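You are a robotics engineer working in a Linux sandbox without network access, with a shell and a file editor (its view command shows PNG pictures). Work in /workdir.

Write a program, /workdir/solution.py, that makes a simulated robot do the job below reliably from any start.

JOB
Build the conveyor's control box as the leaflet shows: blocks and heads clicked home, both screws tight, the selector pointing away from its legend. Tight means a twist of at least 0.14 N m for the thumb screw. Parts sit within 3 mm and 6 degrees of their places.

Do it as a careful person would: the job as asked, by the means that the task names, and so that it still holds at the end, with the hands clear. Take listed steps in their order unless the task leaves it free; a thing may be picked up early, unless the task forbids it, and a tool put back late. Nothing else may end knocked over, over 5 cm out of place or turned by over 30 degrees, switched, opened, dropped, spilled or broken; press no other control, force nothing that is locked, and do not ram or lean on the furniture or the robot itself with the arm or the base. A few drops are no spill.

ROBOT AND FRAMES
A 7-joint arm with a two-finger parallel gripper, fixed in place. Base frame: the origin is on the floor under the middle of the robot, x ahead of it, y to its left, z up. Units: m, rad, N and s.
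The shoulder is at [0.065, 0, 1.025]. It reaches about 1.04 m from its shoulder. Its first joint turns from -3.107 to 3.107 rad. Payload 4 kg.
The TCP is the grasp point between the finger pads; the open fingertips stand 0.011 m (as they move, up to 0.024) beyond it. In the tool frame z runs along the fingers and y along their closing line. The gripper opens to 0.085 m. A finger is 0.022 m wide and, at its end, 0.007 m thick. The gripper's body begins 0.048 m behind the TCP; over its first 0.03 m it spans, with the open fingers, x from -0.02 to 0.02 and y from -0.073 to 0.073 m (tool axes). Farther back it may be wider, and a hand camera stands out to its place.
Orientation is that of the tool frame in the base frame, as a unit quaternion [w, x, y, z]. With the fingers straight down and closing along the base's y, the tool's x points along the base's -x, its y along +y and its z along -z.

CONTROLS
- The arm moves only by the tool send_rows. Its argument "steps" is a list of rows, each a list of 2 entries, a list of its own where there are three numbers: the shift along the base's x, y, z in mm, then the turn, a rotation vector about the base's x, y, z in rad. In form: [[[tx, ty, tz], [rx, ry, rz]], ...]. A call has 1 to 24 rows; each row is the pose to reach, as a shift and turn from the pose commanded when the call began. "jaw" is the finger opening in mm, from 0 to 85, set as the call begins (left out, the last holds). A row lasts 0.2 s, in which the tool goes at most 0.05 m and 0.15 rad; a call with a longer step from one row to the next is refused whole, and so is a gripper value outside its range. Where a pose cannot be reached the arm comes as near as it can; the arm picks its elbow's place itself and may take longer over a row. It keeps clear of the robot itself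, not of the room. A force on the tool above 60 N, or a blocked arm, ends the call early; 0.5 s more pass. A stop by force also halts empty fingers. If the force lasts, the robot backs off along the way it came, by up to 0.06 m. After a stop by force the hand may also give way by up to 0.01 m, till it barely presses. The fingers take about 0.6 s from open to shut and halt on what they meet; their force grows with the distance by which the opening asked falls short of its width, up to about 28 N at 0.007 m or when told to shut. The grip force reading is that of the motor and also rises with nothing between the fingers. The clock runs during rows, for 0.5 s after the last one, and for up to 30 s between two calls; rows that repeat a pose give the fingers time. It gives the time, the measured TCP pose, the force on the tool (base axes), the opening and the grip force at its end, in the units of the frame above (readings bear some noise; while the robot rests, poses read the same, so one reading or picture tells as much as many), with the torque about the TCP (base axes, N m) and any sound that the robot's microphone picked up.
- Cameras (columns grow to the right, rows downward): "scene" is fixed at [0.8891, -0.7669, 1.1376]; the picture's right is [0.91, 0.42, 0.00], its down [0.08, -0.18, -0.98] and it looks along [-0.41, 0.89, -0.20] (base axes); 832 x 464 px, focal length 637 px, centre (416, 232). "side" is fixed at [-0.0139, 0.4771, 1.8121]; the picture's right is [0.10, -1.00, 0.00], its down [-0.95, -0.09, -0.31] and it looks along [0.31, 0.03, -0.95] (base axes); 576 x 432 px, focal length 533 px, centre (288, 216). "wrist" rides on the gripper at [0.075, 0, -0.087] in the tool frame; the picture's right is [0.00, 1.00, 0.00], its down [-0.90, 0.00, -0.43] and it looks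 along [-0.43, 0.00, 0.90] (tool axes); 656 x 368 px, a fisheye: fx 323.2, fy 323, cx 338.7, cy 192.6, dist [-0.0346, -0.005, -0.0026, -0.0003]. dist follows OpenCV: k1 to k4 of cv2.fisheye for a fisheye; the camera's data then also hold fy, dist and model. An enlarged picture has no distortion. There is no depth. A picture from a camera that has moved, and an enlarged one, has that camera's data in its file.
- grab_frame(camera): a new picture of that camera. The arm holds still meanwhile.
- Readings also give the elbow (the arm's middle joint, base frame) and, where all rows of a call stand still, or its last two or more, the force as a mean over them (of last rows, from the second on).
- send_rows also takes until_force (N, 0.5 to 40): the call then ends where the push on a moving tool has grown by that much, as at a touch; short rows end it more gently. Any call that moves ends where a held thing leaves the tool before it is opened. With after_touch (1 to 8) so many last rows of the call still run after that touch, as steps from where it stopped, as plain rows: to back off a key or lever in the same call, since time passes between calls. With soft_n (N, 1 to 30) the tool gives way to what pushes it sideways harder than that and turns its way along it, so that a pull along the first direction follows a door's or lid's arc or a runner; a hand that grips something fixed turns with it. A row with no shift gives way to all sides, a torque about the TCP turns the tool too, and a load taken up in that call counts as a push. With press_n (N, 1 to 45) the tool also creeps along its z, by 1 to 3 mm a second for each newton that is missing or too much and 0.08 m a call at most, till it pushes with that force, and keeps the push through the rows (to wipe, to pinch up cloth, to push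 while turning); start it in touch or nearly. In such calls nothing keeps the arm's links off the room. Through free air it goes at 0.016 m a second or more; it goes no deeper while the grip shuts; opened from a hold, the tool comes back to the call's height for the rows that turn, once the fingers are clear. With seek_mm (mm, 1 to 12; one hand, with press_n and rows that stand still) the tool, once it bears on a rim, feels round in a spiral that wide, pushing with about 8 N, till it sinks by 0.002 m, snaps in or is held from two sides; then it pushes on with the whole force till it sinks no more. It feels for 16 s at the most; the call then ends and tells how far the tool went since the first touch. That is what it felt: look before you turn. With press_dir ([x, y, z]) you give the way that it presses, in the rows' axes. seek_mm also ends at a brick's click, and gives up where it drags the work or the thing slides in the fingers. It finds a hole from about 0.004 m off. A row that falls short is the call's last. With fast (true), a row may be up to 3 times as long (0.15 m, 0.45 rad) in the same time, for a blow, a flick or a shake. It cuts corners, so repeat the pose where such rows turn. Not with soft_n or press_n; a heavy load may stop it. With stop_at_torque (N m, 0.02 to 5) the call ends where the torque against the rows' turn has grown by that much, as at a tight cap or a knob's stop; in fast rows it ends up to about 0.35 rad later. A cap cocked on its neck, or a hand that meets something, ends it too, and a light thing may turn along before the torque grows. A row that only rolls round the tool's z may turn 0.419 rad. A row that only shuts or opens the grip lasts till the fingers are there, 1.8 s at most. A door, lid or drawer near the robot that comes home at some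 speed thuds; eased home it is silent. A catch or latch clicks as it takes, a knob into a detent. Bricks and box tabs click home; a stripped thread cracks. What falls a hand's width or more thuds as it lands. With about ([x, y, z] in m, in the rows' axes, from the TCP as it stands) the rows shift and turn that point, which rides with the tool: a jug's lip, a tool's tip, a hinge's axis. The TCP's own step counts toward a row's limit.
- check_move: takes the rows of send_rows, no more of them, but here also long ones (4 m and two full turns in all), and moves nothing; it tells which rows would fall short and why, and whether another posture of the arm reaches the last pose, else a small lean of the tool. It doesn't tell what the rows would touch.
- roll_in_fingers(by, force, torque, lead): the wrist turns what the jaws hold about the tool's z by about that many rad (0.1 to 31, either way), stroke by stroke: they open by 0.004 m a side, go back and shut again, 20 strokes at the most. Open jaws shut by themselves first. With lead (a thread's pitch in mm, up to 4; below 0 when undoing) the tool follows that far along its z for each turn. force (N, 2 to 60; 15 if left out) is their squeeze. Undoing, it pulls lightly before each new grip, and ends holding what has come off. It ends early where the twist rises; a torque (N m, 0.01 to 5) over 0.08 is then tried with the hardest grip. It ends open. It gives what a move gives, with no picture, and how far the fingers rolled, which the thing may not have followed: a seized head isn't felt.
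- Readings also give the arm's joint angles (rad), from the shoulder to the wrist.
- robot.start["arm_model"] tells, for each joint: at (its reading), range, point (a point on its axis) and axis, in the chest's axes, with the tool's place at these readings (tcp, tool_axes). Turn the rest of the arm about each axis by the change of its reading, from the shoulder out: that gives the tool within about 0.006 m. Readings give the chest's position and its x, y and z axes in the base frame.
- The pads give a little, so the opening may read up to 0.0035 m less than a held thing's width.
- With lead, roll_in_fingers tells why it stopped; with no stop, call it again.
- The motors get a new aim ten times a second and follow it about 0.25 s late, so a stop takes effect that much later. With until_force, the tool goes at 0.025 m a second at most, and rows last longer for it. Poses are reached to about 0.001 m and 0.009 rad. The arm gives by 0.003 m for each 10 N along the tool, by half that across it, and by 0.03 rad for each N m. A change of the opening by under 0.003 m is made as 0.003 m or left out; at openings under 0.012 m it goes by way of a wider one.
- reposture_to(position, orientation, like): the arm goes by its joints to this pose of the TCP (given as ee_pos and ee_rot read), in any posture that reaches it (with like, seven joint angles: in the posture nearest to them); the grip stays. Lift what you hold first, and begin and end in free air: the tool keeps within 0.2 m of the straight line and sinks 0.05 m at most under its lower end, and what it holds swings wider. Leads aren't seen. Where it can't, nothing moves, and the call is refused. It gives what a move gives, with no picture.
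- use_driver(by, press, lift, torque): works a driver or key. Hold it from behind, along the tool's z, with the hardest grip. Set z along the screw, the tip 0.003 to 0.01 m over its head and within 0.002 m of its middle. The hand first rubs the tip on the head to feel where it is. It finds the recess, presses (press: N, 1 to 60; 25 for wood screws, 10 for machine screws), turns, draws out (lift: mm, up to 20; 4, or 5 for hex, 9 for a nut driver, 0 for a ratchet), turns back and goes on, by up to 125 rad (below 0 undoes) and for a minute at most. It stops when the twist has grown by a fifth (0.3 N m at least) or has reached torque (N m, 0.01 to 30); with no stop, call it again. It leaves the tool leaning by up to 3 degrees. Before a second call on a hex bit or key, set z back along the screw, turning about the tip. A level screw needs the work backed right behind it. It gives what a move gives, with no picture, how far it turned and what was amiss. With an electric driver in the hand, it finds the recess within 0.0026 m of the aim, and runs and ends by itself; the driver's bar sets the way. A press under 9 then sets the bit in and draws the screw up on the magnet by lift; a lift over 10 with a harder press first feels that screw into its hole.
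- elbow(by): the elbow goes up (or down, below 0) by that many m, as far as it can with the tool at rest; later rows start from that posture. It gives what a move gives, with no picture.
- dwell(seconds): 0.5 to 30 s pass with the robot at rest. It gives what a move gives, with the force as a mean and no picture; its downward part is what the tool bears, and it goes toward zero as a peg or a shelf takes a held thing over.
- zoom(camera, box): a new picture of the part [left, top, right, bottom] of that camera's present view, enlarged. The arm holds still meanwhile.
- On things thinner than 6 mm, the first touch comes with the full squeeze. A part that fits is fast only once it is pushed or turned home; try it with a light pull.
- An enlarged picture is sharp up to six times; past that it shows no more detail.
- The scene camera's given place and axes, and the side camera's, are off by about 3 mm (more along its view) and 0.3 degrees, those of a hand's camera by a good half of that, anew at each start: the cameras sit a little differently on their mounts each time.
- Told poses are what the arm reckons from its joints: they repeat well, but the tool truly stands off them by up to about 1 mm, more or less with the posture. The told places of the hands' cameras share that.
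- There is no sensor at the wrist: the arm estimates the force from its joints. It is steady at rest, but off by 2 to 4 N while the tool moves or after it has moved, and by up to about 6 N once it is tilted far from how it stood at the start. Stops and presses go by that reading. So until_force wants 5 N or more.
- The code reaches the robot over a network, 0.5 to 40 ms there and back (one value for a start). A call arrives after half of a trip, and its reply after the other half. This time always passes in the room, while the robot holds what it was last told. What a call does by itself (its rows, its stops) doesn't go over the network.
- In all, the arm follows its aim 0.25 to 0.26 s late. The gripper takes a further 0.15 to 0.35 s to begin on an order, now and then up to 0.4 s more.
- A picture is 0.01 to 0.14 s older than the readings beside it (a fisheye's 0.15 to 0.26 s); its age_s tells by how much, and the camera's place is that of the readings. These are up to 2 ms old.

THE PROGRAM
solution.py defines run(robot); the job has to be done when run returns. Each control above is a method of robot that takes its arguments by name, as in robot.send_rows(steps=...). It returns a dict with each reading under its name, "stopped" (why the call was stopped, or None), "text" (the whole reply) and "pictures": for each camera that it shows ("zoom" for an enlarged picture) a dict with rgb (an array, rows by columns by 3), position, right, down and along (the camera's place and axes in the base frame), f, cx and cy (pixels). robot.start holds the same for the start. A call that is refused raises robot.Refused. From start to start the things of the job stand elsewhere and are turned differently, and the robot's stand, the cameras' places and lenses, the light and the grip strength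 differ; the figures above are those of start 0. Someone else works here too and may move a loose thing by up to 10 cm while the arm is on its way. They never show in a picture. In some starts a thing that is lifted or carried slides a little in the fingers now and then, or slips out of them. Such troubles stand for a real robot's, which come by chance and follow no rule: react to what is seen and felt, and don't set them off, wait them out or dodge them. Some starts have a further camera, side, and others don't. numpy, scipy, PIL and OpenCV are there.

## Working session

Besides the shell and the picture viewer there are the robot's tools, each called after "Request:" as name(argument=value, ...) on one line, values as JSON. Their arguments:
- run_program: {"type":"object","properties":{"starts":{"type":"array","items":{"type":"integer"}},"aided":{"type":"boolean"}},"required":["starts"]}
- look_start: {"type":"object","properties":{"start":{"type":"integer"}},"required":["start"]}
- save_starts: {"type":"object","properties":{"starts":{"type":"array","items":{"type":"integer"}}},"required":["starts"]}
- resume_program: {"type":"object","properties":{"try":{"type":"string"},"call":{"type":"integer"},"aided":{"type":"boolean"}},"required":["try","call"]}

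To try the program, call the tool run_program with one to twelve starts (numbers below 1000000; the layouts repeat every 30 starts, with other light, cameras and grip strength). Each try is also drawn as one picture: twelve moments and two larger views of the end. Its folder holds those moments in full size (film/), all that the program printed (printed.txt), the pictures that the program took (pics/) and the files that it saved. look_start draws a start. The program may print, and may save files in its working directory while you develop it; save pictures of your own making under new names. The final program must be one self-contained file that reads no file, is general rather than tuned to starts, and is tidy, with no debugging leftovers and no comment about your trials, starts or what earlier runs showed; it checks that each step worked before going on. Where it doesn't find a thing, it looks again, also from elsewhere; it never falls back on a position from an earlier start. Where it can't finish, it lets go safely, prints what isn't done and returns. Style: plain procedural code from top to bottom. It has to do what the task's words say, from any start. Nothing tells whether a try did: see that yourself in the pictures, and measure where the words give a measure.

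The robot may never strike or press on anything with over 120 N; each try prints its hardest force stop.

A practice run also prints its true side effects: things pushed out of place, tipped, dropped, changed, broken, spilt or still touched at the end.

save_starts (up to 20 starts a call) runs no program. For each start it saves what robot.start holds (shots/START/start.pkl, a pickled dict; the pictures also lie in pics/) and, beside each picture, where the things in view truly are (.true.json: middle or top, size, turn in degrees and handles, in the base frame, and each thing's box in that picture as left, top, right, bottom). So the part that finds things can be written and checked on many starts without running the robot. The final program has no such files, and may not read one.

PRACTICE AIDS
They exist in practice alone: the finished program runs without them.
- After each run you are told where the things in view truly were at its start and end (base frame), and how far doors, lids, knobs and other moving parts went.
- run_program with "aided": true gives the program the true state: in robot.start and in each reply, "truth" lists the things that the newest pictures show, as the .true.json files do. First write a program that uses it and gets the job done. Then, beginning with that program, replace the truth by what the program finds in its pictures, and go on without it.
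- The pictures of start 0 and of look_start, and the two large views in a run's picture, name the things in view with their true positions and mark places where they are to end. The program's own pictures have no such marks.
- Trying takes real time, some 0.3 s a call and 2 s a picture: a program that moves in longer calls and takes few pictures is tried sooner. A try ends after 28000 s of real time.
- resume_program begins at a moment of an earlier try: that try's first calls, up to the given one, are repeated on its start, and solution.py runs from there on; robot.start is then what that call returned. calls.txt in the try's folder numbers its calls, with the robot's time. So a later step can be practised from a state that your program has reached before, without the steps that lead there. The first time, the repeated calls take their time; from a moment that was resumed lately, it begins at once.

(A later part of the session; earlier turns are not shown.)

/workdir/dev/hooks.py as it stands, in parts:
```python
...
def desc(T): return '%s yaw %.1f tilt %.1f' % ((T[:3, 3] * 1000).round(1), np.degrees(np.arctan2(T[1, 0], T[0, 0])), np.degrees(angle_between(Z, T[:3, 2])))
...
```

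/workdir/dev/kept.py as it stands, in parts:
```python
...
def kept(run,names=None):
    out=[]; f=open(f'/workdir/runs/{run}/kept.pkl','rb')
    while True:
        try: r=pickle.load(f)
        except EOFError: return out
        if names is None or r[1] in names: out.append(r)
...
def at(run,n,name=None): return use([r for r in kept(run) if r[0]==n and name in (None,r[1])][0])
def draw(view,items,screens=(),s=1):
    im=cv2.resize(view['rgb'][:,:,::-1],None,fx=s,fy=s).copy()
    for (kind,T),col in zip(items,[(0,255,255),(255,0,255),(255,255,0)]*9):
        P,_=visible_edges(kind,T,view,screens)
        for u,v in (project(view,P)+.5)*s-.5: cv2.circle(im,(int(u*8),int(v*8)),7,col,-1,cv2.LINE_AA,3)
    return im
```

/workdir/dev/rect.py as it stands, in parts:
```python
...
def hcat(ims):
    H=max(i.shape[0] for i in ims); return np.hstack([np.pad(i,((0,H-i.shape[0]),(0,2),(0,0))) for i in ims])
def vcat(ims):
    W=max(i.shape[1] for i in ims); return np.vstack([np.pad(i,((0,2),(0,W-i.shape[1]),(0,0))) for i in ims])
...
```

```bash
cd /workdir; cat src/60_plan.py src/70_work.py
```

```text
# ---------------------------------------------------------------- choosing grasps and places

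APPROACH = 0.045
PAD = np.stack(np.meshgrid(np.arange(-10, 11, 2), [0], -0.4 - np.arange(30)), -1).reshape(-1, 3) * MM


def pad_area(kind, H, width):
    """How many square mm of the less covered finger pad lie on a held thing."""
    pads = [carry(inverse(H), PAD + (0, side * (width / 2 - MM), tip_depth(width))) for side in (-1, 1)]
    return min(2 * (distance(SHAPES[kind]['solids'], pad) < 0).sum() for pad in pads)


def lean_cost(T):
    lean = length(lean_of(T))
    return 0.7 * lean + 2 * lean ** 2


def roll_cost(T):
    return 0.02 * abs(roll_of(T)) ** 3


def grasp_options(kind, T):
    """The grasps on a thing that the arm can reach and that clear the table, cheapest first."""
    options, bottom = [], bottom_of(kind, T)
    floor = bottom if abs(bottom - state['z']) < 2 * MM else state['z']
    for rank, (at, line, width) in enumerate(SHAPES[kind]['grips']):
        tips = CUBE[:4, 1:] * (0.011, width / 2 + 0.007)
        tips = np.c_[tips, np.full(4, tip_depth(width))]
        for y in np.outer((-1, 1), T[:3, :3] @ line):
            if abs(y[2]) > 0.65:
                continue
            down = -T[:3, 2] if T[2, 2] > 0.6 else unit(y * y[2] - Z)
            for lean in np.radians([0, 4, 9, 14, 20, 27, 34, 41, 47, 53, 59, 65]):
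                for z in {tuple(turn(y * lean * side) @ down) for side in (-1, 1)}:
                    G = pose(np.stack([np.cross(y, z), y, z], 1), carry(T, at))
                    G = G @ pose(p=Z * (5 * MM - tip_depth(width)))
                    G = shifted(G, T[:3, 2] * max(0, 0.5 * MM - carry(inverse(T) @ G, tips)[:, 2].min()))
                    G = shifted(G, Z * max(0, floor + 0.5 * MM - hand_bottom(G, width)))
                    if not (reachable(G) and reachable(G @ pose(p=-Z * APPROACH))):
                        continue
                    cost = lean_cost(G) + roll_cost(G) + 0.6 * rank * (len(SHAPES[kind]['grips']) == 2)
                    for lift in np.array([0, 1, 3, 6]) * MM:
                        H = inverse(shifted(G, Z * lift)) @ T
                        area = pad_area(kind, H, width)
                        options += [dict(cost=cost + 20 / area + 50 * lift + extra, H=H, width=width,
                                         opening=width + spare, margin=margin)
                                    for extra, spare, margin in ((0, 0.014, 3 * MM), (1.2, 0.007, 0.3 * MM))
                                    if area > 5]
    return sorted(options, key=lambda option: option['cost'])


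def can_take(option, T, cloud):
    if 'clear' not in option:
        G = T @ inverse(option['H'])
        option['clear'] = all(hand_room(G @ pose(p=-Z * back), option['opening'], cloud) > option['margin']
                              for back in np.linspace(0, APPROACH, 4))
    return option['clear']


def can_put(option, goal, cloud, hover):
    """Whether the hand can lower a thing to a pose, let go and draw back."""
    G = shifted(goal @ inverse(option['H']), Z * 0.8 * MM)
    poses = [G, shifted(G, Z * hover / 2), shifted(G, Z * hover), G @ pose(p=-Z * APPROACH)]
    return (all(map(reachable, poses)) and hand_bottom(G, option['width']) > state['z']
            and all(hand_room(T, option['width'] + 0.008, cloud) > 0.7 * MM for T in poses))


def seat_for(kind, option, seat, cloud):
    """The cost and the pose in the base's frame with which a grasp seats a part, or None."""
    count, best, choices = SHAPES[kind]['turns'] or 12, None, []
    for k in range(count):
        local = pose(turn(Z * 2 * np.pi * k / count), seat)
        G = state['base']['T'] @ local @ inverse(option['H'])
        choices.append((lean_cost(G) + roll_cost(G), local, G))
    for cost, local, G in sorted(choices, key=lambda choice: choice[0]):
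        if best and cost > best[0] - 0.05:
            break
        cost += max(0, 1 - hand_room(G, option['width'] + 0.008, cloud) / 0.005)
        if (not best or cost < best[0]) and can_put(option, state['base']['T'] @ local, cloud,
                                                    entry_of(kind) + HOVER):
            best = cost, local
    return best


def free_spots(kind, T, cloud):
    """Places on the table within easy reach, those that are free and near a pose first."""
    table, half = state['table']
    inset = half - 0.03 - min(SHAPES[kind]['radius'], 0.04)
    spots = carry(table, [(x, y, 0) for x in ticks(inset[0], 0.04) for y in ticks(inset[1], 0.04)])
    free = cKDTree(cloud[:, :2]).query(spots[:, :2])[0]
    cost = (length((spots - T[:3, 3])[:, :2]) + 12 * np.maximum(0, 0.085 - free)
            + 8 * np.maximum(0, np.abs(span_of(spots) - 0.51) - 0.09))
    return spots[np.argsort(cost)[:30 if is_large(kind) else 10]]


def laid(kind, R, spot):
    return pose(R, lowered(kind, R[None], spot[None], np.zeros(1))[0])


def next_rests(kind, T, G):
    """Turns in which a thing may be set down: extra cost, the turn at release and at rest."""
    tilt, R = swing(T[:3, 2], Z), T[:3, :3]
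    if kind != 'screw':
        upright = turn(tilt) @ R
        yield 0, upright, upright
        if length(tilt) > 1:
            yield 0.8, turn(tilt - 0.17 * unit(tilt)) @ R, upright
    if length(tilt) > 2.6:
        for side in (-1, 1):
            yield 3, turn(G[:3, 1] * side * np.pi / 2) @ R, turn(G[:3, 1] * side * np.pi / 2) @ R
    if length(tilt) > 1:
        yield 12, R, R


def near(cloud, T):
    return cloud[length(cloud - T[:3, 3]) < 0.45]


def direct_ways(kind, T, seat, cloud, options):
    """Grasps that take a part and put it on its seat, each with the part's pose there."""
    at_part = np.vstack([near(cloud, T), carry(T, SHAPES[kind]['cloud'])])
    at_base = near(cloud, state['base']['T'])
    for option in options:
        if (angle_between(option['H'][:3, 2], -Z) < (1.15 if kind == 'screw' else 0.27)
                and can_take(option, T, at_part)):
            found = seat_for(kind, option, seat, at_base)
            if found:
                yield dict(option, cost=option['cost'] + found[0], seat=found[1])


def ways_by_table(kind, T, cloud, options):
    """Grasps that take a part and set it down, each with its pose at release and at rest."""
    at_part = np.vstack([near(cloud, T), carry(T, SHAPES[kind]['cloud'])])
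    choices, spots = [], free_spots(kind, T, cloud)
    for option in options:
        for extra, R, rest in next_rests(kind, T, T @ inverse(option['H'])):
            G = laid(kind, R, spots[0]) @ inverse(option['H'])
            if hand_bottom(G, option['width']) > state['z'] - 0.8 * MM:
                choices.append((option['cost'] + extra + lean_cost(G), option, R, rest))
    for _, option, R, rest in sorted(choices, key=lambda choice: choice[0]):
        if not can_take(option, T, at_part):
            continue
        goals = []
        for (rank, spot), yaw in product(enumerate(spots), ticks(np.pi, np.pi / 6) + np.pi / 12):
            goal = laid(kind, turn(Z * yaw) @ R, spot)
            G = goal @ inverse(option['H'])
            if reachable(G, 0.7):
                cost = rank / len(spots) + roll_cost(G) + 0.05 * abs(yaw) - G[:3, 2] @ outward(spot)
                goals.append((cost, goal, laid(kind, turn(Z * yaw) @ rest, spot)))
        for _, goal, after in sorted(goals, key=lambda goal: goal[0]):
            if thing_room(kind, goal, cloud) > 0.015 and can_put(option, goal, cloud, 0.02):
                yield dict(option, place=goal, after=after)


def plan(kind, T, seat, cloud, depth=2):
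    """A grasp on a part, with either its pose on the seat or a place that leads on to that."""
    options = grasp_options(kind, T)
    ways = list(islice(direct_ways(kind, T, seat, cloud, options), 1 if depth < 2 else 8))
    if ways or depth == 0:
        return min(ways, key=lambda way: way['cost'], default=None)
    for way in islice(ways_by_table(kind, T, cloud, options), 3 * depth):
        if plan(kind, way['after'], seat, cloud, depth - 1):
            return way
        ways.append(way)
    return ways[0] if ways and depth == 2 else None


# ---------------------------------------------------------------- picking and setting down

def set_jaw(opening):
    call('send_rows', steps=[STILL] * 2, jaw=opening / MM)


def holding():
    return state['held'] and -4.5 * MM < gap() - state['held']['width'] < 3 * MM


def check_grip():
    if not holding():
        raise Mishap(f"the {state['held']['kind']} is not in the fingers")


def grip(thing, way, views):
    """Shuts the fingers on a thing with the planned grasp, after a last look at it."""
    kind, H = thing['kind'], way['H']
    travel(thing['T'] @ inverse(H) @ pose(p=-Z * APPROACH), way['opening'])
    screens = screens_of([other for other in things_but(thing) if is_large(other['kind'])], middle_of(thing))
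    view = close_up(middle_of(thing) + CUBE * 0.8 * SHAPES[kind]['radius'])
    T, share = fit(kind, thing['T'], [view], LYING * (1, 1, 0.2, 0.2, 0.2, 1), 1.5 * MM, screens)
    note('before grip', (T - thing['T'])[:3, 3] * 1000, round(share, 2))  #dev
    if share < 0.45 * thing['share'] or (apart(T, thing['T']) > (2.5 * MM, 0.1)).any():
        raise Mishap(f'the {kind} has been moved')
    level = angle_between(thing['T'][:3, 2], Z) < 0.01
    T = fit(kind, thing['T'], views + [view], UPRIGHT if level else FREE / 20, MM, screens)[0]
    G = T @ inverse(H)
    settle(G @ pose(p=-Z * 0.03), MM)
    move(paced(straight(tool(), G), 0.01), until_force=10)
    settle(G)
    if kind.endswith('plate'):
        set_jaw(way['width'] + 0.005)
        if not follow([shifted(G, -Z * depth * MM) for depth in range(1, 6)], until_force=5)['stopped']:
            settle(shifted(G, -Z * 0.7 * MM))
        elif level and abs(T[2, 3] - state['z']) < 2.5 * MM:
            note('table touch', (hand_bottom(tool(), gap()) - np.array([T[2, 3], state['z']])) * 1000, state['reading']['ft_force'])  #dev
            T = shifted(T, Z * np.clip(hand_bottom(tool(), gap()) - T[2, 3], -2 * MM, MM))
    set_jaw(0)
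    taken = inverse(tool()) @ T
    taken = turned_about(taken, turn(swing(taken[:3, :3] @ H[1, :3], Y)), taken[:3, 3])
    taken[1, 3] = H[1, 3]
    state['held'] = dict(way, kind=kind, H=taken, clear=True)
    state['things'] = things_but(thing) if kind != 'base' else state['things']
    note('gripped', round(gap() * 1000, 1), state['reading']['grasp_force'], state['reading']['ft_force'], (tool() - G)[:3, 3] * 1000)  #dev
    check_grip()


def lift(height):
    move(paced(straight(tool(), drawn_in(shifted(tool(), Z * height), 0.726)), 0.01))


def held_view(*points):
    """An enlarged picture of the held part and of some further points."""
    held = state['held']
    check_grip()
    corners = carry(tool() @ held['H'], SHAPES[held['kind']]['corners'] * 1.3)
    view = close_up(np.vstack((corners,) + points))
    keep('held', (view, held, state['base']))  #dev
    return view


def measure_held(view):
    """Sees whether the held part has slid down or tipped in the fingers, and how far."""
    held, hand = state['held'], view['tool']
    kind, T = held['kind'], hand @ held['H']
    down, results = unit(hand[:3, :3].T @ -Z * (1, 0, 1)), []
    axes = hand[:3, :3] @ np.stack([np.cross(Y, down), Y, down], 1)
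    pivot = carry(hand, Z * (tip_depth(held['width']) - 0.006))
    for drop, tip in product((0, 4, 8, 12), (0, -1, 1)):
        guess = turned_about(T, turn(hand[:3, 1] * tip * 0.004 / SHAPES[kind]['radius']), pivot)
        give = np.array([0.8 * MM if results else 0.04 * MM, 0.02 * MM, 0.01, 0.0005, 0.3, 0.0005])
        results.append(fit(kind, shifted(guess, axes[:, 2] * drop * MM), [view], give, 1.5 * MM, axes=axes))
        if results[0][1] > SURE:
            break
    seen, share = max(results, key=lambda result: result[1] + 0.06 * (result is results[0]))
    moved = length(carry(seen, SHAPES[kind]['corners']) - carry(T, SHAPES[kind]['corners'])).max()
    H = inverse(hand) @ seen  #dev
    note('in hand', (H - held['H'])[:3, 3] * 1000, np.degrees(turn_of(H[:3, :3] @ held['H'][:3, :3].T))[1].round(1), round(share, 2), round(results[0][1], 2), 'moved %.1f' % (moved * 1000))  #dev
    if share > 0.2 and moved > 1.5 * MM:
        held['H'] = inverse(hand) @ seen


def measure_base(view):
    """Brings the base's pose up to date from one picture."""
    base, held = state['base'], state['held']
    screens = [(SHAPES[held['kind']]['solids'], view['tool'] @ held['H'])] if held else []
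    give = np.array([0.5 * MM, 0.5 * MM, 0.02 * MM, 0.0001, 0.0001, 0.01])
    T, share = max((fit('base', base['T'], [view], give, reach * MM, screens) for reach in (1.2, 4)),
                   key=lambda result: result[1])
    note('base', (inverse(base['T']) @ T)[:2, 3] * 1000, np.degrees(turn_of(T[:3, :3] @ base['T'][:3, :3].T))[2].round(2), round(share, 2))  #dev
    if share < 0.35:
        raise Mishap('the base has been moved')
    base['T'] = T


def let_go():
    """Takes the load off, opens the fingers and draws them back; returns the thing let go."""
    load = call('send_rows', steps=[STILL] * 2)['ft_force'][2]
    if load > 4:
        follow([shifted(tool(), Z * (min(load, 30) - 2) * 0.33 * MM)], 1)
    thing = dict(kind=state['held']['kind'], T=tool() @ state['held']['H'], score=np.inf)
    set_jaw(min(0.085, gap() + 0.008))
    state['held'] = None
    follow(paced(straight(tool(), drawn_in(tool() @ pose(p=-Z * APPROACH), 0.726)), 0.012), 1)
    return thing


def lower(goal, start):
    """Goes down to a pose from a height above it, and a little farther, till something touches;
    returns how far above the pose that is."""
    settle(shifted(goal, Z * start))
    follow([shifted(goal, Z * height) for height in np.arange(start - 2 * MM, -5 * MM, -2 * MM)],
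           until_force=6)
    note('touch', (tool() - goal)[:3, 3] * 1000, state['reading']['ft_force'])  #dev
    check_grip()
    return tool()[2, 3] - goal[2, 3]


def set_down(place):
    """Sets the held part on the table."""
    held = state['held']
    travel(shifted(place @ inverse(held['H']), Z * 0.02))
    measure_held(held_view())
    G = place @ inverse(held['H'])
    G = shifted(G, Z * max(0, state['z'] - hand_bottom(G, held['width'])))
    lower(G, 6 * MM)
    thing = let_go()
    if angle_between(thing['T'][:3, 2], Z) < 0.3:
        thing['T'] = laid(thing['kind'], levelled(thing['kind'], thing['T'])[:3, :3], middle_of(thing))
    state['things'].append(thing)


def put_aside():
    """Sets the held part down wherever there is room for it."""
    held = state['held']
    way = next(ways_by_table(held['kind'], tool() @ held['H'], cloud_of(state['things']), [held]), None)
    if not way:
        raise Mishap(f"there is no place for the {held['kind']}")
    set_down(way['place'])


def bring_base_near():
    """Slides the base toward the robot if the hand cannot stand upright over both posts."""
    def overreach(T):
        return span_of(carry(T, np.outer(POSTS, X) * MM)).max() - 0.7
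    base = state['base']
    for _ in range(3):
        if overreach(base['T']) < 0:
            return
        views, cloud = inspect(base), cloud_of(things_but(base))
        T, origin = base['T'], base['T'][:3, 3]
        goals = [(shift + 0.05 * abs(yaw), shifted(turned_about(T, turn(Z * yaw), origin), -outward(origin) * shift))
                 for shift in np.arange(0, 0.2, 0.004) for yaw in np.linspace(-0.35, 0.35, 15)]
        goal = min((goal for goal in goals if overreach(goal[1]) < -0.006),
                   key=lambda goal: goal[0] + 5 * max(0, 0.005 - thing_room('base', goal[1], cloud)))[1]
        whole = cloud_of(state['things'])
        way = next((option for option in grasp_options('base', T)
                    if can_take(option, T, whole) and can_put(option, goal, cloud, 0)), None)
        if not way:
            break
        grip(base, way, views)
        follow(paced(straight(tool(), goal @ inverse(state['held']['H'])), 0.004, 0.03), 1)
        base['T'] = levelled('base', let_go()['T'])
        inspect(base)
    raise Mishap('the base is out of reach')


# ---------------------------------------------------------------- mounting

HOVER = 0.012
PITCH = 0.8 * MM
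SCREW_TRAVEL = 5 * MM


def entry_of(kind):
    """How far above its seat a part first meets the box."""
    return dict(block=5, cover=50, screw=8, plate=4.3, head=13)[kind.split()[-1]] * MM


def snaps_home(kind):
    return kind.endswith(('block', 'head'))


def aim(seat):
    """Holds the part over its seat and measures both. Returns the tool pose that seats it, or
    None if the part has slid so that the hand no longer fits there."""
    held, base = state['held'], state['base']
    height = Z * (entry_of(held['kind']) + HOVER)
    if held['kind'] == 'cover':
        aside = base['T'][:3, 1] * -np.sign(base['T'][:3, 1] @ outward(base['T'][:3, 3])) * 0.08
        travel(drawn_in(shifted(base['T'] @ seat @ inverse(held['H']), height + aside)))
        measure_base(close_up(carry(base['T'], SHAPES['base']['corners'])))
    for _ in range(3):
        over = shifted(base['T'] @ seat @ inverse(held['H']), height)
        travel(over)
        view = held_view(carry(base['T'] @ seat, CUBE * (0.055, 0.05, 0)))
        measure_held(view)
        if held['kind'] != 'cover':
            measure_base(view)
        goal = base['T'] @ seat @ inverse(held['H'])
        if (apart(shifted(goal, height), over) < (3 * MM, 0.04)).all():
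            break
        if not can_put(held, base['T'] @ seat, cloud_of(state['things']), 0.02):
            return None
    return goal


def push_home(goal):
    """Lowers the held part on its seat and presses it; returns whether it seems to be home."""
    kind, snaps = state['held']['kind'], state['snaps']

    def home():
        return state['snaps'] > snaps if snaps_home(kind) else tool()[2, 3] - goal[2, 3] < 2.6 * MM
    lower(goal, entry_of(kind) + 3 * MM)
    for seek in ({}, {'seek_mm': 2}):
        if not home():
            check_grip()
            reply = call('send_rows', steps=[STILL] * 8, press_dir=[0, 0, -1], press_n=24 if snaps_home(kind) else 8, **seek)
            note('pressed', seek, (tool() - goal)[:3, 3] * 1000, reply['ft_force'], state['snaps'] - snaps)  #dev
    return home()


def is_seated(thing, seat):
    """Whether a part that merely rests on its seat lies there."""
    T, turns = inverse(state['base']['T']) @ thing['T'], SHAPES[thing['kind']]['turns']
    note('seated?', desc(shifted(T, -seat)))  #dev
    return (not snaps_home(thing['kind']) and (np.abs(T[:3, 3] - seat) < (2 * MM, 2 * MM, 1.8 * MM)).all()
            and angle_between(T[:3, 2], Z) < 0.002 / SHAPES[thing['kind']]['radius']
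            and (not turns or angle_between(T[:3, 0], X) < 0.07))


def seen_at(kind, seat):
    """A part that should be on its seat, as one picture from where the hand stands shows it."""
    base = state['base']
    view = close_up(carry(base['T'], seat + CUBE * (0.055, 0.05, 0)))
    keep('seat', (view, kind, seat, base))  #dev
    measure_base(view)
    give = np.array([0.1 * MM, 0.1 * MM, 0.01, 0.02, 0.02, 0.1])
    T, share = max((fit(kind, base['T'] @ pose(p=seat + Z * up * MM), [view], give, 1.5 * MM,
                        [(SHAPES['base']['solids'], base['T'])]) for up in (0, 3, 6)),
                   key=lambda result: result[1])
    note('seen at', desc(shifted(inverse(base['T']) @ T, -seat)), round(share, 2))  #dev
    return dict(kind=kind, T=T, share=share, score=np.inf)


def mount(seat):
    """Puts the held part on its seat and lets go; returns whether it is known to be there."""
    kind = state['held']['kind']
    for _ in range(3):
        goal = aim(seat)
        if goal is None:
            break
        if push_home(goal):
            thing = let_go()
            if snaps_home(kind):
                return True
            state['things'].append(thing)
            if kind != 'cover':
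                thing.update(seen_at(kind, seat[:3, 3]))
                if thing['share'] > FAIR and is_seated(thing, seat[:3, 3]):
                    state['things'] = things_but(thing)
                    return True
            return False
        lift(entry_of(kind) + HOVER)
    put_aside()
    return False


def tighten(seat):
    """Turns a thumb screw down, stroke by stroke, till it takes the twist that is asked."""
    base, stroke = state['base'], 3.0
    lead = PITCH * stroke / (2 * np.pi)

    def at_head(roll):
        height = 17 * MM + tip_depth(0.018) - state['sunk']
        return tool_pose(carry(base['T'], seat) + Z * height, np.zeros(3), roll)

    def go_to_head(roll):
        travel(shifted(at_head(roll), Z * 0.035), 0.03)
        measure_base(close_up(carry(base['T'], seat + CUBE * (0.06, 0.05, 0))))
        settle(shifted(at_head(roll), Z * 0.02), MM)
        move(paced(straight(tool(), at_head(roll)), 0.01), until_force=10)
    if state['sunk'] < SCREW_TRAVEL - 1.8 * lead:
        go_to_head(stroke / 2)
        while state['sunk'] < SCREW_TRAVEL - 1.8 * lead - 0.2 * MM:
            back = stroke / 2 - roll_of(tool())
            call('send_rows', steps=[[[0, 0, 0], [0, 0, s * back]] for s in np.linspace(0, 1, 11)], jaw=30)
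            settle(at_head(stroke / 2), 0.7 * MM)
            rows = [[[0, 0, -s * lead / MM], [0, 0, -s * stroke]] for s in np.linspace(0, 1, 13)]
            call('send_rows', steps=rows, jaw=0, stop_at_torque=0.45)
            note('stroke', round(gap() * 1000, 1), (tool() - at_head(0))[:3, 3] * 1000, state['reading']['stopped'])  #dev
            if abs(gap() - 0.0185) > 3 * MM:
                raise Mishap('the screw is not in the fingers')
            state['sunk'] += lead
        set_jaw(0.03)
        lift(0.03)
    for _ in range(6):
        go_to_head(0)
        settle(at_head(0))
        reply = call('roll_in_fingers', by=9, lead=PITCH / MM, torque=0.18, force=28)
        note('rolled', [line for line in reply['text'].splitlines() if 'rolled' in line], reply['stopped'])  #dev
        set_jaw(0.03)
        lift(APPROACH)
        screw = seen_at('screw', seat - Z * SCREW_TRAVEL)
        proud = (inverse(base['T']) @ screw['T'])[2, 3] - seat[2] + SCREW_TRAVEL
        if 'rose to the torque' in (reply['stopped'] or '') and proud < 2.5 * MM:
            return
    raise Mishap('the screw does not get tight')
```

```bash
cd /workdir; cat src/80_run.py dev/hooks.py dev/build.py dev/kept.py dev/plan_test.py
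```

```text
# ---------------------------------------------------------------- the job

STEPS = ([(kind, (x, 0, 12.5)) for x, kind in POCKETS] + [('cover', (0, 0, 12.1))]
         + [('screw', (x, 0, 58)) for x in POSTS]
         + [(plate, (x, 0, 66)) for x, plate, _ in BOSSES]
         + [(head, (x, 0, 57)) for x, _, head in BOSSES])


def candidates(kind, alike):
    """The listed things of a kind, the surest first, and if asked those that look like it."""
    def suits(thing):
        return thing['kind'] == kind or alike and not (
            is_large(kind) or is_large(thing['kind']) or 'share' in thing
            or set(SHAPES[kind]['colours']).isdisjoint(SHAPES[thing['kind']]['colours']))
    return sorted(filter(suits, state['things']), key=lambda thing: (thing['kind'] != kind, -thing['score']))


def locate_base():
    """Looks at the base where it was, and for it if it is no longer there."""
    try:
        inspect(state['base'])
    except Mishap:
        survey()
        inspect(state['base'])


def find(kind, vary):
    """A part of this kind, looked at closely, and its pictures."""
    for attempt in range(3):
        if attempt:
            survey()
            inspect(state['base'])
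        for thing in candidates(kind, attempt > 0):
            try:
                views = inspect(thing, vary)
            except Mishap as mishap:
                note('find:', mishap)  #dev
                continue
            if thing['kind'] == kind:
                return thing, views
    raise Mishap(f'no {kind} is to be seen')


def fetch_and_mount(kind, seat, vary):
    """Brings a part to its seat, setting it down on the way if it needs another grasp."""
    bring_base_near()
    for _ in range(6):
        thing, views = find(kind, vary)
        if is_seated(thing, seat):
            state['things'] = things_but(thing)
            return
        way = plan(kind, thing['T'], seat, cloud_of(things_but(thing)))
        if not way:
            raise Mishap(f'the {kind} cannot be grasped')
        note('plan', round(way['cost'], 2), 'width %.0f/%.0f' % (way['width'] * 1000, way['opening'] * 1000), 'lean', length(lean_of(thing['T'] @ inverse(way['H']))).round(2), 'roll', roll_of(thing['T'] @ inverse(way['H'])).round(2), 'place' in way and desc(way['place']))  #dev
        grip(thing, way, views)
        lift(0.02)
        if 'place' in way:
            set_down(way['place'])
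        elif mount(way['seat']):
            return
    raise Mishap(f'the {kind} does not go on its seat')


def free_hand():
    """Sets down what the hand still holds, lists what it has lost, and takes it up."""
    if holding() and state['held']['kind'] != 'base':
        try:
            put_aside()
        except Mishap:
            if holding():
                follow(paced(straight(tool(), shifted(tool(), -Z * 0.2)), 0.005), until_force=6)
    if state['held']:
        lost, thing = not holding(), let_go()
        if lost:
            thing['T'] = laid(thing['kind'], thing['T'][:3, :3], middle_of(thing))
        if thing['kind'] != 'base':
            state['things'].append(thing)
    set_jaw(max(gap(), 0.03))
    rise(0.2)


def persist(step, *arguments):
    """Does a step, again after each mishap; returns whether it got done."""
    snaps = state['snaps']
    for attempt in range(7):
        try:
            if attempt:
                free_hand()
                if state['z known']:
                    locate_base()
            step(*arguments, 0.5 * min(attempt, 2))
            return True
        except Mishap as mishap:
            note('MISHAP', mishap)  #dev
            if state['snaps'] > snaps:
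                if state['held']:
                    let_go()
                return True
    return False


def get_ready(vary):
    survey()
    calibrate()
    state['z known'] = True


def run(robot):
    starts = {name: view_of(picture) for name, picture in robot.start['pictures'].items()}
    state.update(robot=robot, reading=robot.start, aim=None, z=0.74, mount_error=np.eye(4), snaps=0,
                 held=None, base=None, things=[], lens=starts['wrist'],
                 left={kind: SHAPES[kind]['count'] for kind, _ in STEPS})
    state['z known'] = False
    state['mount'] = inverse(tool()) @ starts['wrist']['told']
    done = resumed()  #dev
    if done is None:  #dev
        state['table'] = find_table([starts['scene'], starts['wrist']])
        persist(get_ready)
    for number, (kind, seat) in enumerate(STEPS):
        if done and number < done: continue  #dev
        checkpoint(number, kind)  #dev
        seat = np.array(seat) * MM
        worked = persist(fetch_and_mount, kind, seat)
        if worked and kind == 'screw':
            state['sunk'] = 0
            worked = persist(lambda vary: tighten(seat))
            seat = seat - Z * SCREW_TRAVEL
        if not worked:
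            print('Not done:', ', '.join(kind for kind, _ in STEPS[number:]))
            break
        add_to_base(kind, seat)
        state['left'][kind] -= 1
        if kind == 'cover':
            persist(lambda vary: inspect(state['base']))
    free_hand()
    checkpoint(len(STEPS), 'end')  #dev


# ---- development hooks
import pickle, time, base64, zlib
np.set_printoptions(precision=2, suppress=True, linewidth=200)
LOG = open('log.txt', 'w'); CALLS = open('trace.txt', 'w'); T0 = time.time(); COUNT = [0, 0]; KEPT = []; RESUME = None
def desc(T): return '%s yaw %.1f tilt %.1f' % ((T[:3, 3] * 1000).round(1), np.degrees(np.arctan2(T[1, 0], T[0, 0])), np.degrees(angle_between(Z, T[:3, 2])))
def note(*a):
    print(COUNT[0], *a, file=LOG, flush=True)
    if a[0] == 'MISHAP': print(COUNT[0], str(a[1])[:70])
def trace(control, arguments, reply):
    COUNT[0] += 1
    heard = [l for l in reply['text'].splitlines() if l.startswith('heard')]
    print(COUNT[0], control, len(arguments.get('steps', '')), {k: v for k, v in arguments.items() if k != 'steps'}, reply.get('ee_pos'), reply.get('ft_force'), reply.get('finger_gap'), reply.get('joint angles'), heard, reply['stopped'], file=CALLS, flush=True)
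    if [h for h in heard if h != 'heard: snap'] or reply['stopped'] and 'as much as' not in reply['stopped']: note('   >', heard, (reply['stopped'] or '')[:90])
def slim(x):
    if isinstance(x, dict):
        return {k: (cv2.imencode('.jpg', v, [1, 95])[1] if k == 'rgb' else slim(v)) for k, v in x.items() if k != 'smooth'}
    if isinstance(x, (list, tuple)): return [slim(v) for v in x]
    return x
def keep(name, data):
    extra = {k: state.get(k) for k in ('z', 'table', 'left', 'mounted', 'mat colour', 'mount_error')}
    with open('kept.pkl', 'ab') as f: pickle.dump((COUNT[0], name, slim(data), extra), f)
_add = add_to_base
def add_to_base(kind, shift):
    state['mounted'] = state.get('mounted', []) + [(kind, shift)]; _add(kind, shift)
def checkpoint(number, kind):
    note('==== step', number, kind, 'real %.0f s cpu %.0f s clock %s' % (time.time() - T0, time.process_time(), state['reading'].get('clock')))
    s = {k: v for k, v in state.items() if k not in ('robot', 'reading', 'lens', 'charts')}
    with open('checkpoints.pkl', 'ab') as f: pickle.dump((number, COUNT[0], s), f)
def resumed():
    if RESUME is None: return None
    number, COUNT[0], s = pickle.loads(zlib.decompress(base64.b64decode(RESUME)))
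    state.update(s); state['mounted'] = []
    for kind, shift in s.get('mounted', []): add_to_base(kind, shift)
    state['lens'] = view_of(state['robot'].grab_frame(camera='wrist')['pictures']['wrist']); COUNT[0] += 1
    return number
"""build.py            -> solution.py with dev hooks
   build.py final      -> without
   build.py RUN STEP   -> with hooks, resuming from that step's checkpoint (prints the call number)"""
import sys,glob,pickle,base64,zlib
src=''.join(open(f).read() for f in sorted(glob.glob('/workdir/src/*.py')))
if sys.argv[1:]==['final']:
    src=''.join(l for l in src.splitlines(True) if not l.rstrip().endswith('#dev'))
else:
    src+=open('/workdir/dev/hooks.py').read()
    if len(sys.argv)==3:
        f=open(f'/workdir/runs/{sys.argv[1]}/checkpoints.pkl','rb')
        while True:
            c=pickle.load(f)
            if c[0]==int(sys.argv[2]): break
        src+='RESUME = %r\n'%base64.b64encode(zlib.compress(pickle.dumps(c))).decode(); print('call',c[1])
open('/workdir/solution.py','w').write(src); compile(src,'solution.py','exec')
exec(open('/workdir/dev/rect.py').read())
import pickle,time
def note(*a): print(*a)
def keep(*a): pass
BARE=SHAPES['base']
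def fat(x):
    if isinstance(x,dict): return {k:(cv2.imdecode(v,1) if k=='rgb' else fat(v)) for k,v in x.items()}
    if isinstance(x,list): return [fat(v) for v in x]
    return x
def kept(run,names=None):
    out=[]; f=open(f'/workdir/runs/{run}/kept.pkl','rb')
    while True:
        try: r=pickle.load(f)
        except EOFError: return out
        if names is None or r[1] in names: out.append(r)
_shapes={}
def use(r):
    state.update({k:v for k,v in r[3].items() if v is not None}); m=r[3].get('mounted') or []
    if len(m) not in _shapes:
        SHAPES['base']=BARE
        for kind,shift in m: add_to_base(kind,shift)
        _shapes[len(m)]=SHAPES['base']
    SHAPES['base']=_shapes[len(m)]
    return fat(r[2])
def at(run,n,name=None): return use([r for r in kept(run) if r[0]==n and name in (None,r[1])][0])
def draw(view,items,screens=(),s=1):
    im=cv2.resize(view['rgb'][:,:,::-1],None,fx=s,fy=s).copy()
    for (kind,T),col in zip(items,[(0,255,255),(255,0,255),(255,255,0)]*9):
        P,_=visible_edges(kind,T,view,screens)
        for u,v in (project(view,P)+.5)*s-.5: cv2.circle(im,(int(u*8),int(v*8)),7,col,-1,cv2.LINE_AA,3)
    return im
exec(open('dev/rec.py').read().split("if __name__")[0])
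def note(*a): pass
def setup(s):
    st=pickle.load(open(f'shots/{s}/start.pkl','rb')); vs={k:view_of(p) for k,p in st['pictures'].items()}
    state.update(reading=st,z=0.74,held=None,mount_error=np.eye(4),lens=vs['wrist'],left={k:SHAPES[k]['count'] for k,_ in STEPS},surveys=0)
    state['mount']=inverse(tool())@vs['wrist']['told']; state['table']=find_table([vs['scene'],vs['wrist']])
    things=[]
    for t in truth(s):
        if t['kind'] in SHAPES and t['kind']!='leaflet':
            R=turn(Z*np.radians(t['yaw']))@turn(X*np.radians(t['tilt'] if t['tilt']>60 else 0))
            things.append(dict(kind=t['kind'],T=laid(t['kind'],R,np.array(t['centre']))))
    state['things']=things; state['base']=[t for t in things if t['kind']=='base'][0]
if __name__=='__main__':
  bare=SHAPES['base']
  for s in map(int,sys.argv[1:]):
    SHAPES['base']=bare; setup(s); out=[]; t0=time.time()
    n=len(survey_poses(0.0))
    for kind,seat in STEPS:
        seat=np.array(seat)*MM
        c=[t for t in state['things'] if t['kind']==kind]
        if c:
            t=time.time(); th=c[0]; way=plan(kind,th['T'],seat,cloud_of(things_but(th))); dt=time.time()-t
            if not way: out.append(f'{kind} NONE r={span_of(th["T"][:3,3]):.2f}')
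            elif 'place' in way or way['cost']>2 or dt>3: out.append('%s r%.2f lean%.0f c%.1f %s %.0fs'%(kind,span_of(th['T'][:3,3]),np.degrees(length(lean_of(th['T']@inverse(way['H'])))),way['cost'],'P' if 'place' in way else '',dt))
            state['things']=things_but(th)
        add_to_base(kind,seat)
    print(s,n,state['table'][1],'%.0fs'%(time.time()-t0),'; '.join(out),flush=True)
```

```bash
cd /workdir; sed -n 1,200p runs/018_start25/log.txt | cut -c1-260 | head -40; echo; grep -n "" runs/018_start25/trace.txt | sed -n 30,62p | cut -c1-230
```

```text
24 survey [('leaflet', '[550.5 661.  742. ] yaw -46.9 tilt 60.0', 61553), ('base', '[505.8 568.6 740. ] yaw -54.5 tilt 0.0', 18691), ('cover', '[766.6 332.6 740. ] yaw 57.1 tilt 0.0', 11556), ('drilled rack', '[606.3 225.3 740. ] yaw 134.8 tilt 0.0', 10841), (
41 facing base [29091, 25447]
41 calibrated [505.6 568.2 739.6] yaw -53.8 tilt 0.1 0.71 [1.26 0.11 1.59] [-2.11  1.73 -7.16]
41 ==== step 0 green block real 189 s cpu 40 s clock 97.7
45 identify base [505.7 568.5 739.5] yaw -53.8 tilt 0.0 0.74
47 before grip [-0.66 -0.82  0.01] 0.69
51 gripped 11.9 25.6 [-1.1, 0.9, 2.5] [-0.38  0.93  0.36]
59 identify base [482.2 541.  740. ] yaw -39.8 tilt 1.6 0.14
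59 MISHAP the base is not where it was
59 MISHAP send_rows was refused: 85.1 is not a number from 0 to 85
59 MISHAP send_rows was refused: 85.1 is not a number from 0 to 85
59 MISHAP send_rows was refused: 85.1 is not a number from 0 to 85
59 MISHAP send_rows was refused: 85.1 is not a number from 0 to 85
59 MISHAP send_rows was refused: 85.1 is not a number from 0 to 85
59 MISHAP send_rows was refused: 85.1 is not a number from 0 to 85

30:30 send_rows 17 {'jaw': 85.0} [0.479, 0.5428, 0.8629] [0.8, 0.9, -0.2] 0.0851 [0.857, 0.915, 0.012, 1.04, -0.166, 0.998, -0.625] [] None
31:31 zoom 0 {'camera': 'wrist', 'box': [186, 0, 552, 366]} None None None None [] None
32:32 send_rows 11 {'jaw': 85.0} [0.44, 0.5737, 0.8434] [-0.6, -1.4, 1.2] 0.0851 [1.353, 1.059, 0.384, 0.937, 0.199, 1.103, -1.04] [] None
33:33 zoom 0 {'camera': 'wrist', 'box': [126, 0, 492, 366]} None None None None [] None
34:34 send_rows 18 {'jaw': 85.0} [0.4626, 0.5561, 0.9678] [-0.8, -1.5, -0.3] 0.0851 [0.955, 0.848, -0.127, 0.841, 0.244, 1.272, 0.576] [] None
35:35 zoom 0 {'camera': 'wrist', 'box': [191, 0, 450, 258]} None None None None [] None
36:36 send_rows 11 {'jaw': 85.0} [0.5543, 0.4854, 0.9479] [0.7, -0.1, -0.2] 0.0851 [0.431, 1.037, -0.426, 0.668, -0.152, 1.398, 0.976] [] None
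37:37 zoom 0 {'camera': 'wrist', 'box': [223, 22, 483, 283]} None None None None [] None
38:38 send_rows 18 {'jaw': 85.0} [0.5376, 0.543, 0.8603] [1.5, -0.4, 0.6] 0.0851 [0.606, 1.15, -0.522, 0.635, 0.237, 1.281, 2.203] [] None
39:39 zoom 0 {'camera': 'wrist', 'box': [147, 0, 491, 344]} None None None None [] None
40:40 send_rows 11 {'jaw': 85.0} [0.4789, 0.5576, 0.8651] [0.6, -0.7, 0.9] 0.0851 [1.077, 0.867, -0.047, 1.26, 0.66, 0.77, 1.578] [] None
41:41 zoom 0 {'camera': 'wrist', 'box': [166, 0, 532, 366]} None None None None [] None
42:42 send_rows 12 {'jaw': 85.0} [0.4505, 0.5245, 0.9283] [-0.8, 0.0, 0.6] 0.0851 [0.937, 0.658, -0.106, 1.412, 0.342, 0.698, 1.21] [] None
43:43 zoom 0 {'camera': 'wrist', 'box': [183, 0, 478, 295]} None None None None [] None
44:44 send_rows 11 {'jaw': 85.0} [0.5433, 0.4849, 0.9167] [-0.6, 1.0, -0.3] 0.0851 [0.367, 1.011, -0.52, 0.881, -0.099, 1.194, 1.705] [] None
45:45 zoom 0 {'camera': 'wrist', 'box': [192, 8, 480, 297]} None None None None [] None
46:46 send_rows 20 {'jaw': 25.800000000000004} [0.563, 0.4907, 0.8526] [1.8, 0.5, 1.2] 0.0255 [0.787, 1.182, 0.066, 0.461, -0.056, 1.503, -0.127] [] None
47:47 zoom 0 {'camera': 'wrist', 'box': [99, 2, 465, 368]} None None None None [] None
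48:48 send_rows 3 {} [0.5625, 0.4901, 0.8379] [1.2, -0.1, 1.4] 0.0255 [0.787, 1.185, 0.066, 0.499, -0.056, 1.461, -0.127] [] None
49:49 send_rows 6 {'until_force': 10} [0.5632, 0.49, 0.8074] [0.5, -0.8, 0.8] 0.0255 [0.785, 1.199, 0.059, 0.564, -0.058, 1.375, -0.122] [] None
50:50 send_rows 2 {} [0.5632, 0.49, 0.8079] [0.5, -0.8, 0.9] 0.0255 [0.785, 1.199, 0.059, 0.564, -0.058, 1.375, -0.122] [] None
51:51 send_rows 2 {'jaw': 0.0} [0.5624, 0.491, 0.8082] [-1.1, 0.9, 2.5] 0.0119 [0.789, 1.208, 0.063, 0.543, -0.056, 1.393, -0.127] [] None
52:52 send_rows 11 {} [0.5571, 0.4789, 0.8083] [2.6, 6.7, 1.5] 0.0147 [0.768, 1.148, 0.016, 0.679, -0.019, 1.309, 0.12] [] None
53:53 send_rows 2 {} [0.557, 0.4789, 0.8083] [2.5, 6.6, 1.6] 0.0147 [0.768, 1.148, 0.016, 0.677, -0.017, 1.309, 0.12] [] None
54:54 send_rows 2 {'jaw': 22.699999999999996} [0.557, 0.4788, 0.8083] [0.9, 0.1, 1.6] 0.0224 [0.768, 1.148, 0.017, 0.679, -0.019, 1.307, 0.113] [] None
55:55 send_rows 6 {} [0.5565, 0.4744, 0.8526] [1.1, -0.1, 0.0] 0.0224 [0.763, 1.108, 0.012, 0.623, -0.016, 1.41, 0.129] [] None
56:56 send_rows 11 {'jaw': 85.0} [0.4599, 0.4547, 0.9193] [0.6, -0.2, -1.0] 0.0851 [0.496, 0.588, -0.307, 1.667, -0.264, 0.478, 0.391] [] None
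57:57 zoom 0 {'camera': 'wrist', 'box': [206, 0, 495, 289]} None None None None [] None
58:58 send_rows 11 {'jaw': 85.0} [0.4477, 0.5511, 0.94] [0.3, -0.6, 1.1] 0.0851 [1.082, 0.979, 0.105, 0.646, 0.122, 1.491, -0.073] [] None
59:59 zoom 0 {'camera': 'wrist', 'box': [176, 0, 469, 293]} None None None None [] None
```

```bash
cd /workdir; cat dev/rect.py dev/rec.py dev/mont.py; ls runs/018_start25 runs/018_start25/film; ls runs/018_start25/pics | head -5
```

```text
import json,sys
def loadsrc():
    import glob
    return ''.join(open(f).read() for f in sorted(glob.glob('/workdir/src/*.py')))
exec(loadsrc())
np.set_printoptions(precision=3,suppress=True,linewidth=200)
state['z']=0.74
def loadview(run,n,kind='zoom'):
    c=json.load(open(f'/workdir/runs/{run}/pics/{n:03d}_{kind}.json')); c['rgb']=cv2.imread(f'/workdir/runs/{run}/pics/{n:03d}_{kind}.png')[:,:,::-1].copy()
    return view_of(c)
def rect(view,o,ex,ey,xr,yr,s=4,grid=10,gamma=1.0):
    xs=np.arange(xr[0],xr[1],1/s); ys=np.arange(yr[1],yr[0],-1/s)
    P=np.array(o)+xs[None,:,None]*MM*np.array(ex)+ys[:,None,None]*MM*np.array(ey)
    im=sample(view['rgb'],project(view,P))[:,:,::-1]
    im=(255*(im/255.)**gamma).astype(np.uint8).copy()
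    ov=im.copy()
    for x in range(int(np.ceil(xr[0]/grid))*grid,int(xr[1]),grid):
        u=int((x-xr[0])*s); cv2.line(ov,(u,0),(u,im.shape[0]),(0,255,255),1)
    for y in range(int(np.ceil(yr[0]/grid))*grid,int(yr[1]),grid):
        v=int((yr[1]-y)*s); cv2.line(ov,(0,v),(im.shape[1],v),(0,255,255),1)
    im=cv2.addWeighted(im,0.75,ov,0.25,0)
    for x in range(int(np.ceil(xr[0]/grid))*grid,int(xr[1]),grid*2): cv2.putText(im,str(x),(int((x-xr[0])*s),10),0,0.35,(0,255,255),1)
    for y in range(int(np.ceil(yr[0]/grid))*grid,int(yr[1]),grid): cv2.putText(im,str(y),(0,int((yr[1]-y)*s)),0,0.35,(0,255,255),1)
    return im
def hcat(ims):
    H=max(i.shape[0] for i in ims); return np.hstack([np.pad(i,((0,H-i.shape[0]),(0,2),(0,0))) for i in ims])
def vcat(ims):
    W=max(i.shape[1] for i in ims); return np.vstack([np.pad(i,((0,2),(0,W-i.shape[1]),(0,0))) for i in ims])
NOM=pose(np.array([[0,1,0],[-0.9026,0,-0.4305],[-0.4305,0,0.9026]]).T,[0.075,0,-0.088])
def hview(run,n,err=np.eye(4),g=0.085,kind='zoom'):
    v=loadview(run,n,kind); v.update(camera=v['told']@err,tool=v['told']@inverse(NOM),gap=g); return v
def overlay(view,items,s=1,crop=None,col=(0,255,255)):
    im=cv2.resize(view['rgb'][:,:,::-1],None,fx=s,fy=s,interpolation=cv2.INTER_CUBIC).copy(); U=[]
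    for kind,T in items:
        P,_=visible_edges(kind,T,view,())
        if not len(P): continue
        uv=(project(view,P)+0.5)*s-0.5; U.append(uv)
        for u,v in uv: cv2.circle(im,(int(round(u*8)),int(round(v*8))),6,col,-1,cv2.LINE_AA,3)
    if crop and U:
        U=np.vstack(U); lo=np.maximum(U.min(0)-crop,0).astype(int); hi=(U.max(0)+crop).astype(int); im=im[lo[1]:hi[1],lo[0]:hi[0]]
    return im
def Ttab(x,y,yaw,z=0.74): return pose(turn(Z*np.radians(yaw)),[x,y,z])
def desc(T): return '%s yaw %.2f tilt %.1f'%((T[:3,3]*1000).round(2),np.degrees(np.arctan2(T[1,0],T[0,0])),np.degrees(angle_between(Z,T[:3,2])))
exec(open('dev/rect.py').read())
import pickle,time
sys.path.insert(0,'dev')
NAMES={'control box base':'base','control box cover':'cover','green legend plate':'green plate','white legend plate':'white plate','yellow legend plate':'yellow plate','green contact block':'green block','red contact block':'red block','lamp block':'lamp block','terminal block':'terminal block','thumb screw':'screw','green button head':'button head','selector head':'selector head','red mushroom head':'mushroom head'}
def truth(s):
    T={}
    for c in ['scene','wrist','side']:
        for t in json.load(open(f'shots/{s%30}/pics/000_{c}.true.json'))['things']: T[(t['name'],tuple(t['centre']))]=t
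    return [dict(t,kind=NAMES.get(t['name'],t['name'])) for t in T.values()]
PAL=np.array([(200,200,200),(40,40,40),(0,200,0),(0,0,255),(255,80,0),(0,255,255),(60,140,220),(0,0,0),(110,110,60),(120,0,120),(0,0,60)],np.uint8)
def compare(s,found):
    tr=truth(s); bad=[]; errs=[]; used=set()
    for t in tr:
        d=[length(carry(f['T'],SHAPES[f['kind']]['middle'])-t['centre']) for f in found]; i=int(np.argmin(d)); f=found[i]
        tilt=np.degrees(angle_between(Z,f['T'][:3,2])); yaw=np.degrees(np.arctan2(f['T'][1,0],f['T'][0,0])); n=SHAPES[f['kind']]['turns']
        dy=0 if n==0 else (yaw-t['yaw']+180/n)%(360/n)-180/n
        if d[i]<0.012: used.add(i)
        if f['kind']!=t['kind'] or d[i]>0.008 or abs(dy)>15 or abs(tilt-t['tilt'])>25: bad.append('%s->%s d%.0f dy%.0f tilt %.0f/%d'%(t['kind'],f['kind'],d[i]*1000,dy,tilt,t['tilt']))
        else: errs.append(d[i]*1000)
    extra=['%s %s %.0f'%(f['kind'],f['T'][:2,3].round(2),f['score']) for i,f in enumerate(found) if i not in used and not is_large(f['kind'])]
    print(s,'err %.1f max %.1f'%(np.mean(errs),max(errs)),'BAD',bad,'EXTRA',extra)
if __name__=='__main__':
  for s in map(int,sys.argv[2:]):
    vs=pickle.load(open(f'runs/{sys.argv[1]}_start{s}/survey.pkl','rb'))
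    state['table']=find_table(vs); t=time.time()
    if len(sys.argv)==3: state['debug']=lambda area,colour,spot,results: print(int(area),colour,spot[:2].round(3),[(r['kind'],int(r['score'])) for r in sorted(results,key=lambda r:-r['score'])[:3]])
    found=recognise(vs,[],list(SHAPES)); print('%.1f s'%(time.time()-t),end=' ')
    compare(s,found)
    if len(sys.argv)==3:
        cv2.imwrite('pics/a.png',vcat([hcat([PAL[chart_of(vs[i])['labels']],PAL[state['charts'][i]['labels']]]) for i in (2,4)]))
import sys,cv2,numpy as np,argparse
a=argparse.ArgumentParser(); a.add_argument('out'); a.add_argument('files',nargs='+'); a.add_argument('-c',type=int,default=3); a.add_argument('-w',type=int,default=656); a.add_argument('-r',action='store_true')
a=a.parse_args()
ims=[]
for f in a.files:
    im=cv2.imread(f)
    if a.r: im=im[::-1,::-1].copy()
    im=cv2.resize(im,(a.w,int(im.shape[0]*a.w/im.shape[1])),interpolation=cv2.INTER_AREA)
    cv2.putText(im,f.split('/')[-1][:-4],(3,14),0,0.5,(0,255,255),1)
    ims.append(im)
H=max(i.shape[0] for i in ims)
ims=[np.vstack([i,np.zeros((H-i.shape[0],a.w,3),np.uint8)]) for i in ims]
while len(ims)%a.c: ims.append(np.zeros_like(ims[0]))
cv2.imwrite(a.out,np.vstack([np.hstack(ims[i:i+a.c]) for i in range(0,len(ims),a.c)]))
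runs/018_start25:
calls.txt
checkpoints.pkl
film
film.png
kept.pkl
log.txt
pics
printed.txt
solution.py
trace.txt

runs/018_start25/film:
00_0s.png
01_7s.png
02_19s.png
03_24s.png
04_36s.png
05_71s.png
06_83s.png
07_91s.png
08_107s.png
09_121s.png
10_138s.png
11_143s.png
000_scene.json
000_scene.png
000_side.json
000_side.png
000_wrist.json
```

```bash
cd /workdir; cat > /tmp/a.py <<'E'
exec(open('dev/kept.py').read())
ims=[]
for n in (45,59):
    views,thing,others=at('018_start25',n,'inspect')
    print(desc(thing['T']))
    for v in views: ims.append(draw(v,[('base',thing['T'])],s=1))
cv2.imwrite('pics/a.png',vcat([hcat(ims[:2]),hcat(ims[2:])]))
E
python3 /tmp/a.py
```

```text
[505.62 568.16 739.59] yaw -53.77 tilt 0.1
[482.22 540.74 740.66] yaw -39.69 tilt 0.0
```

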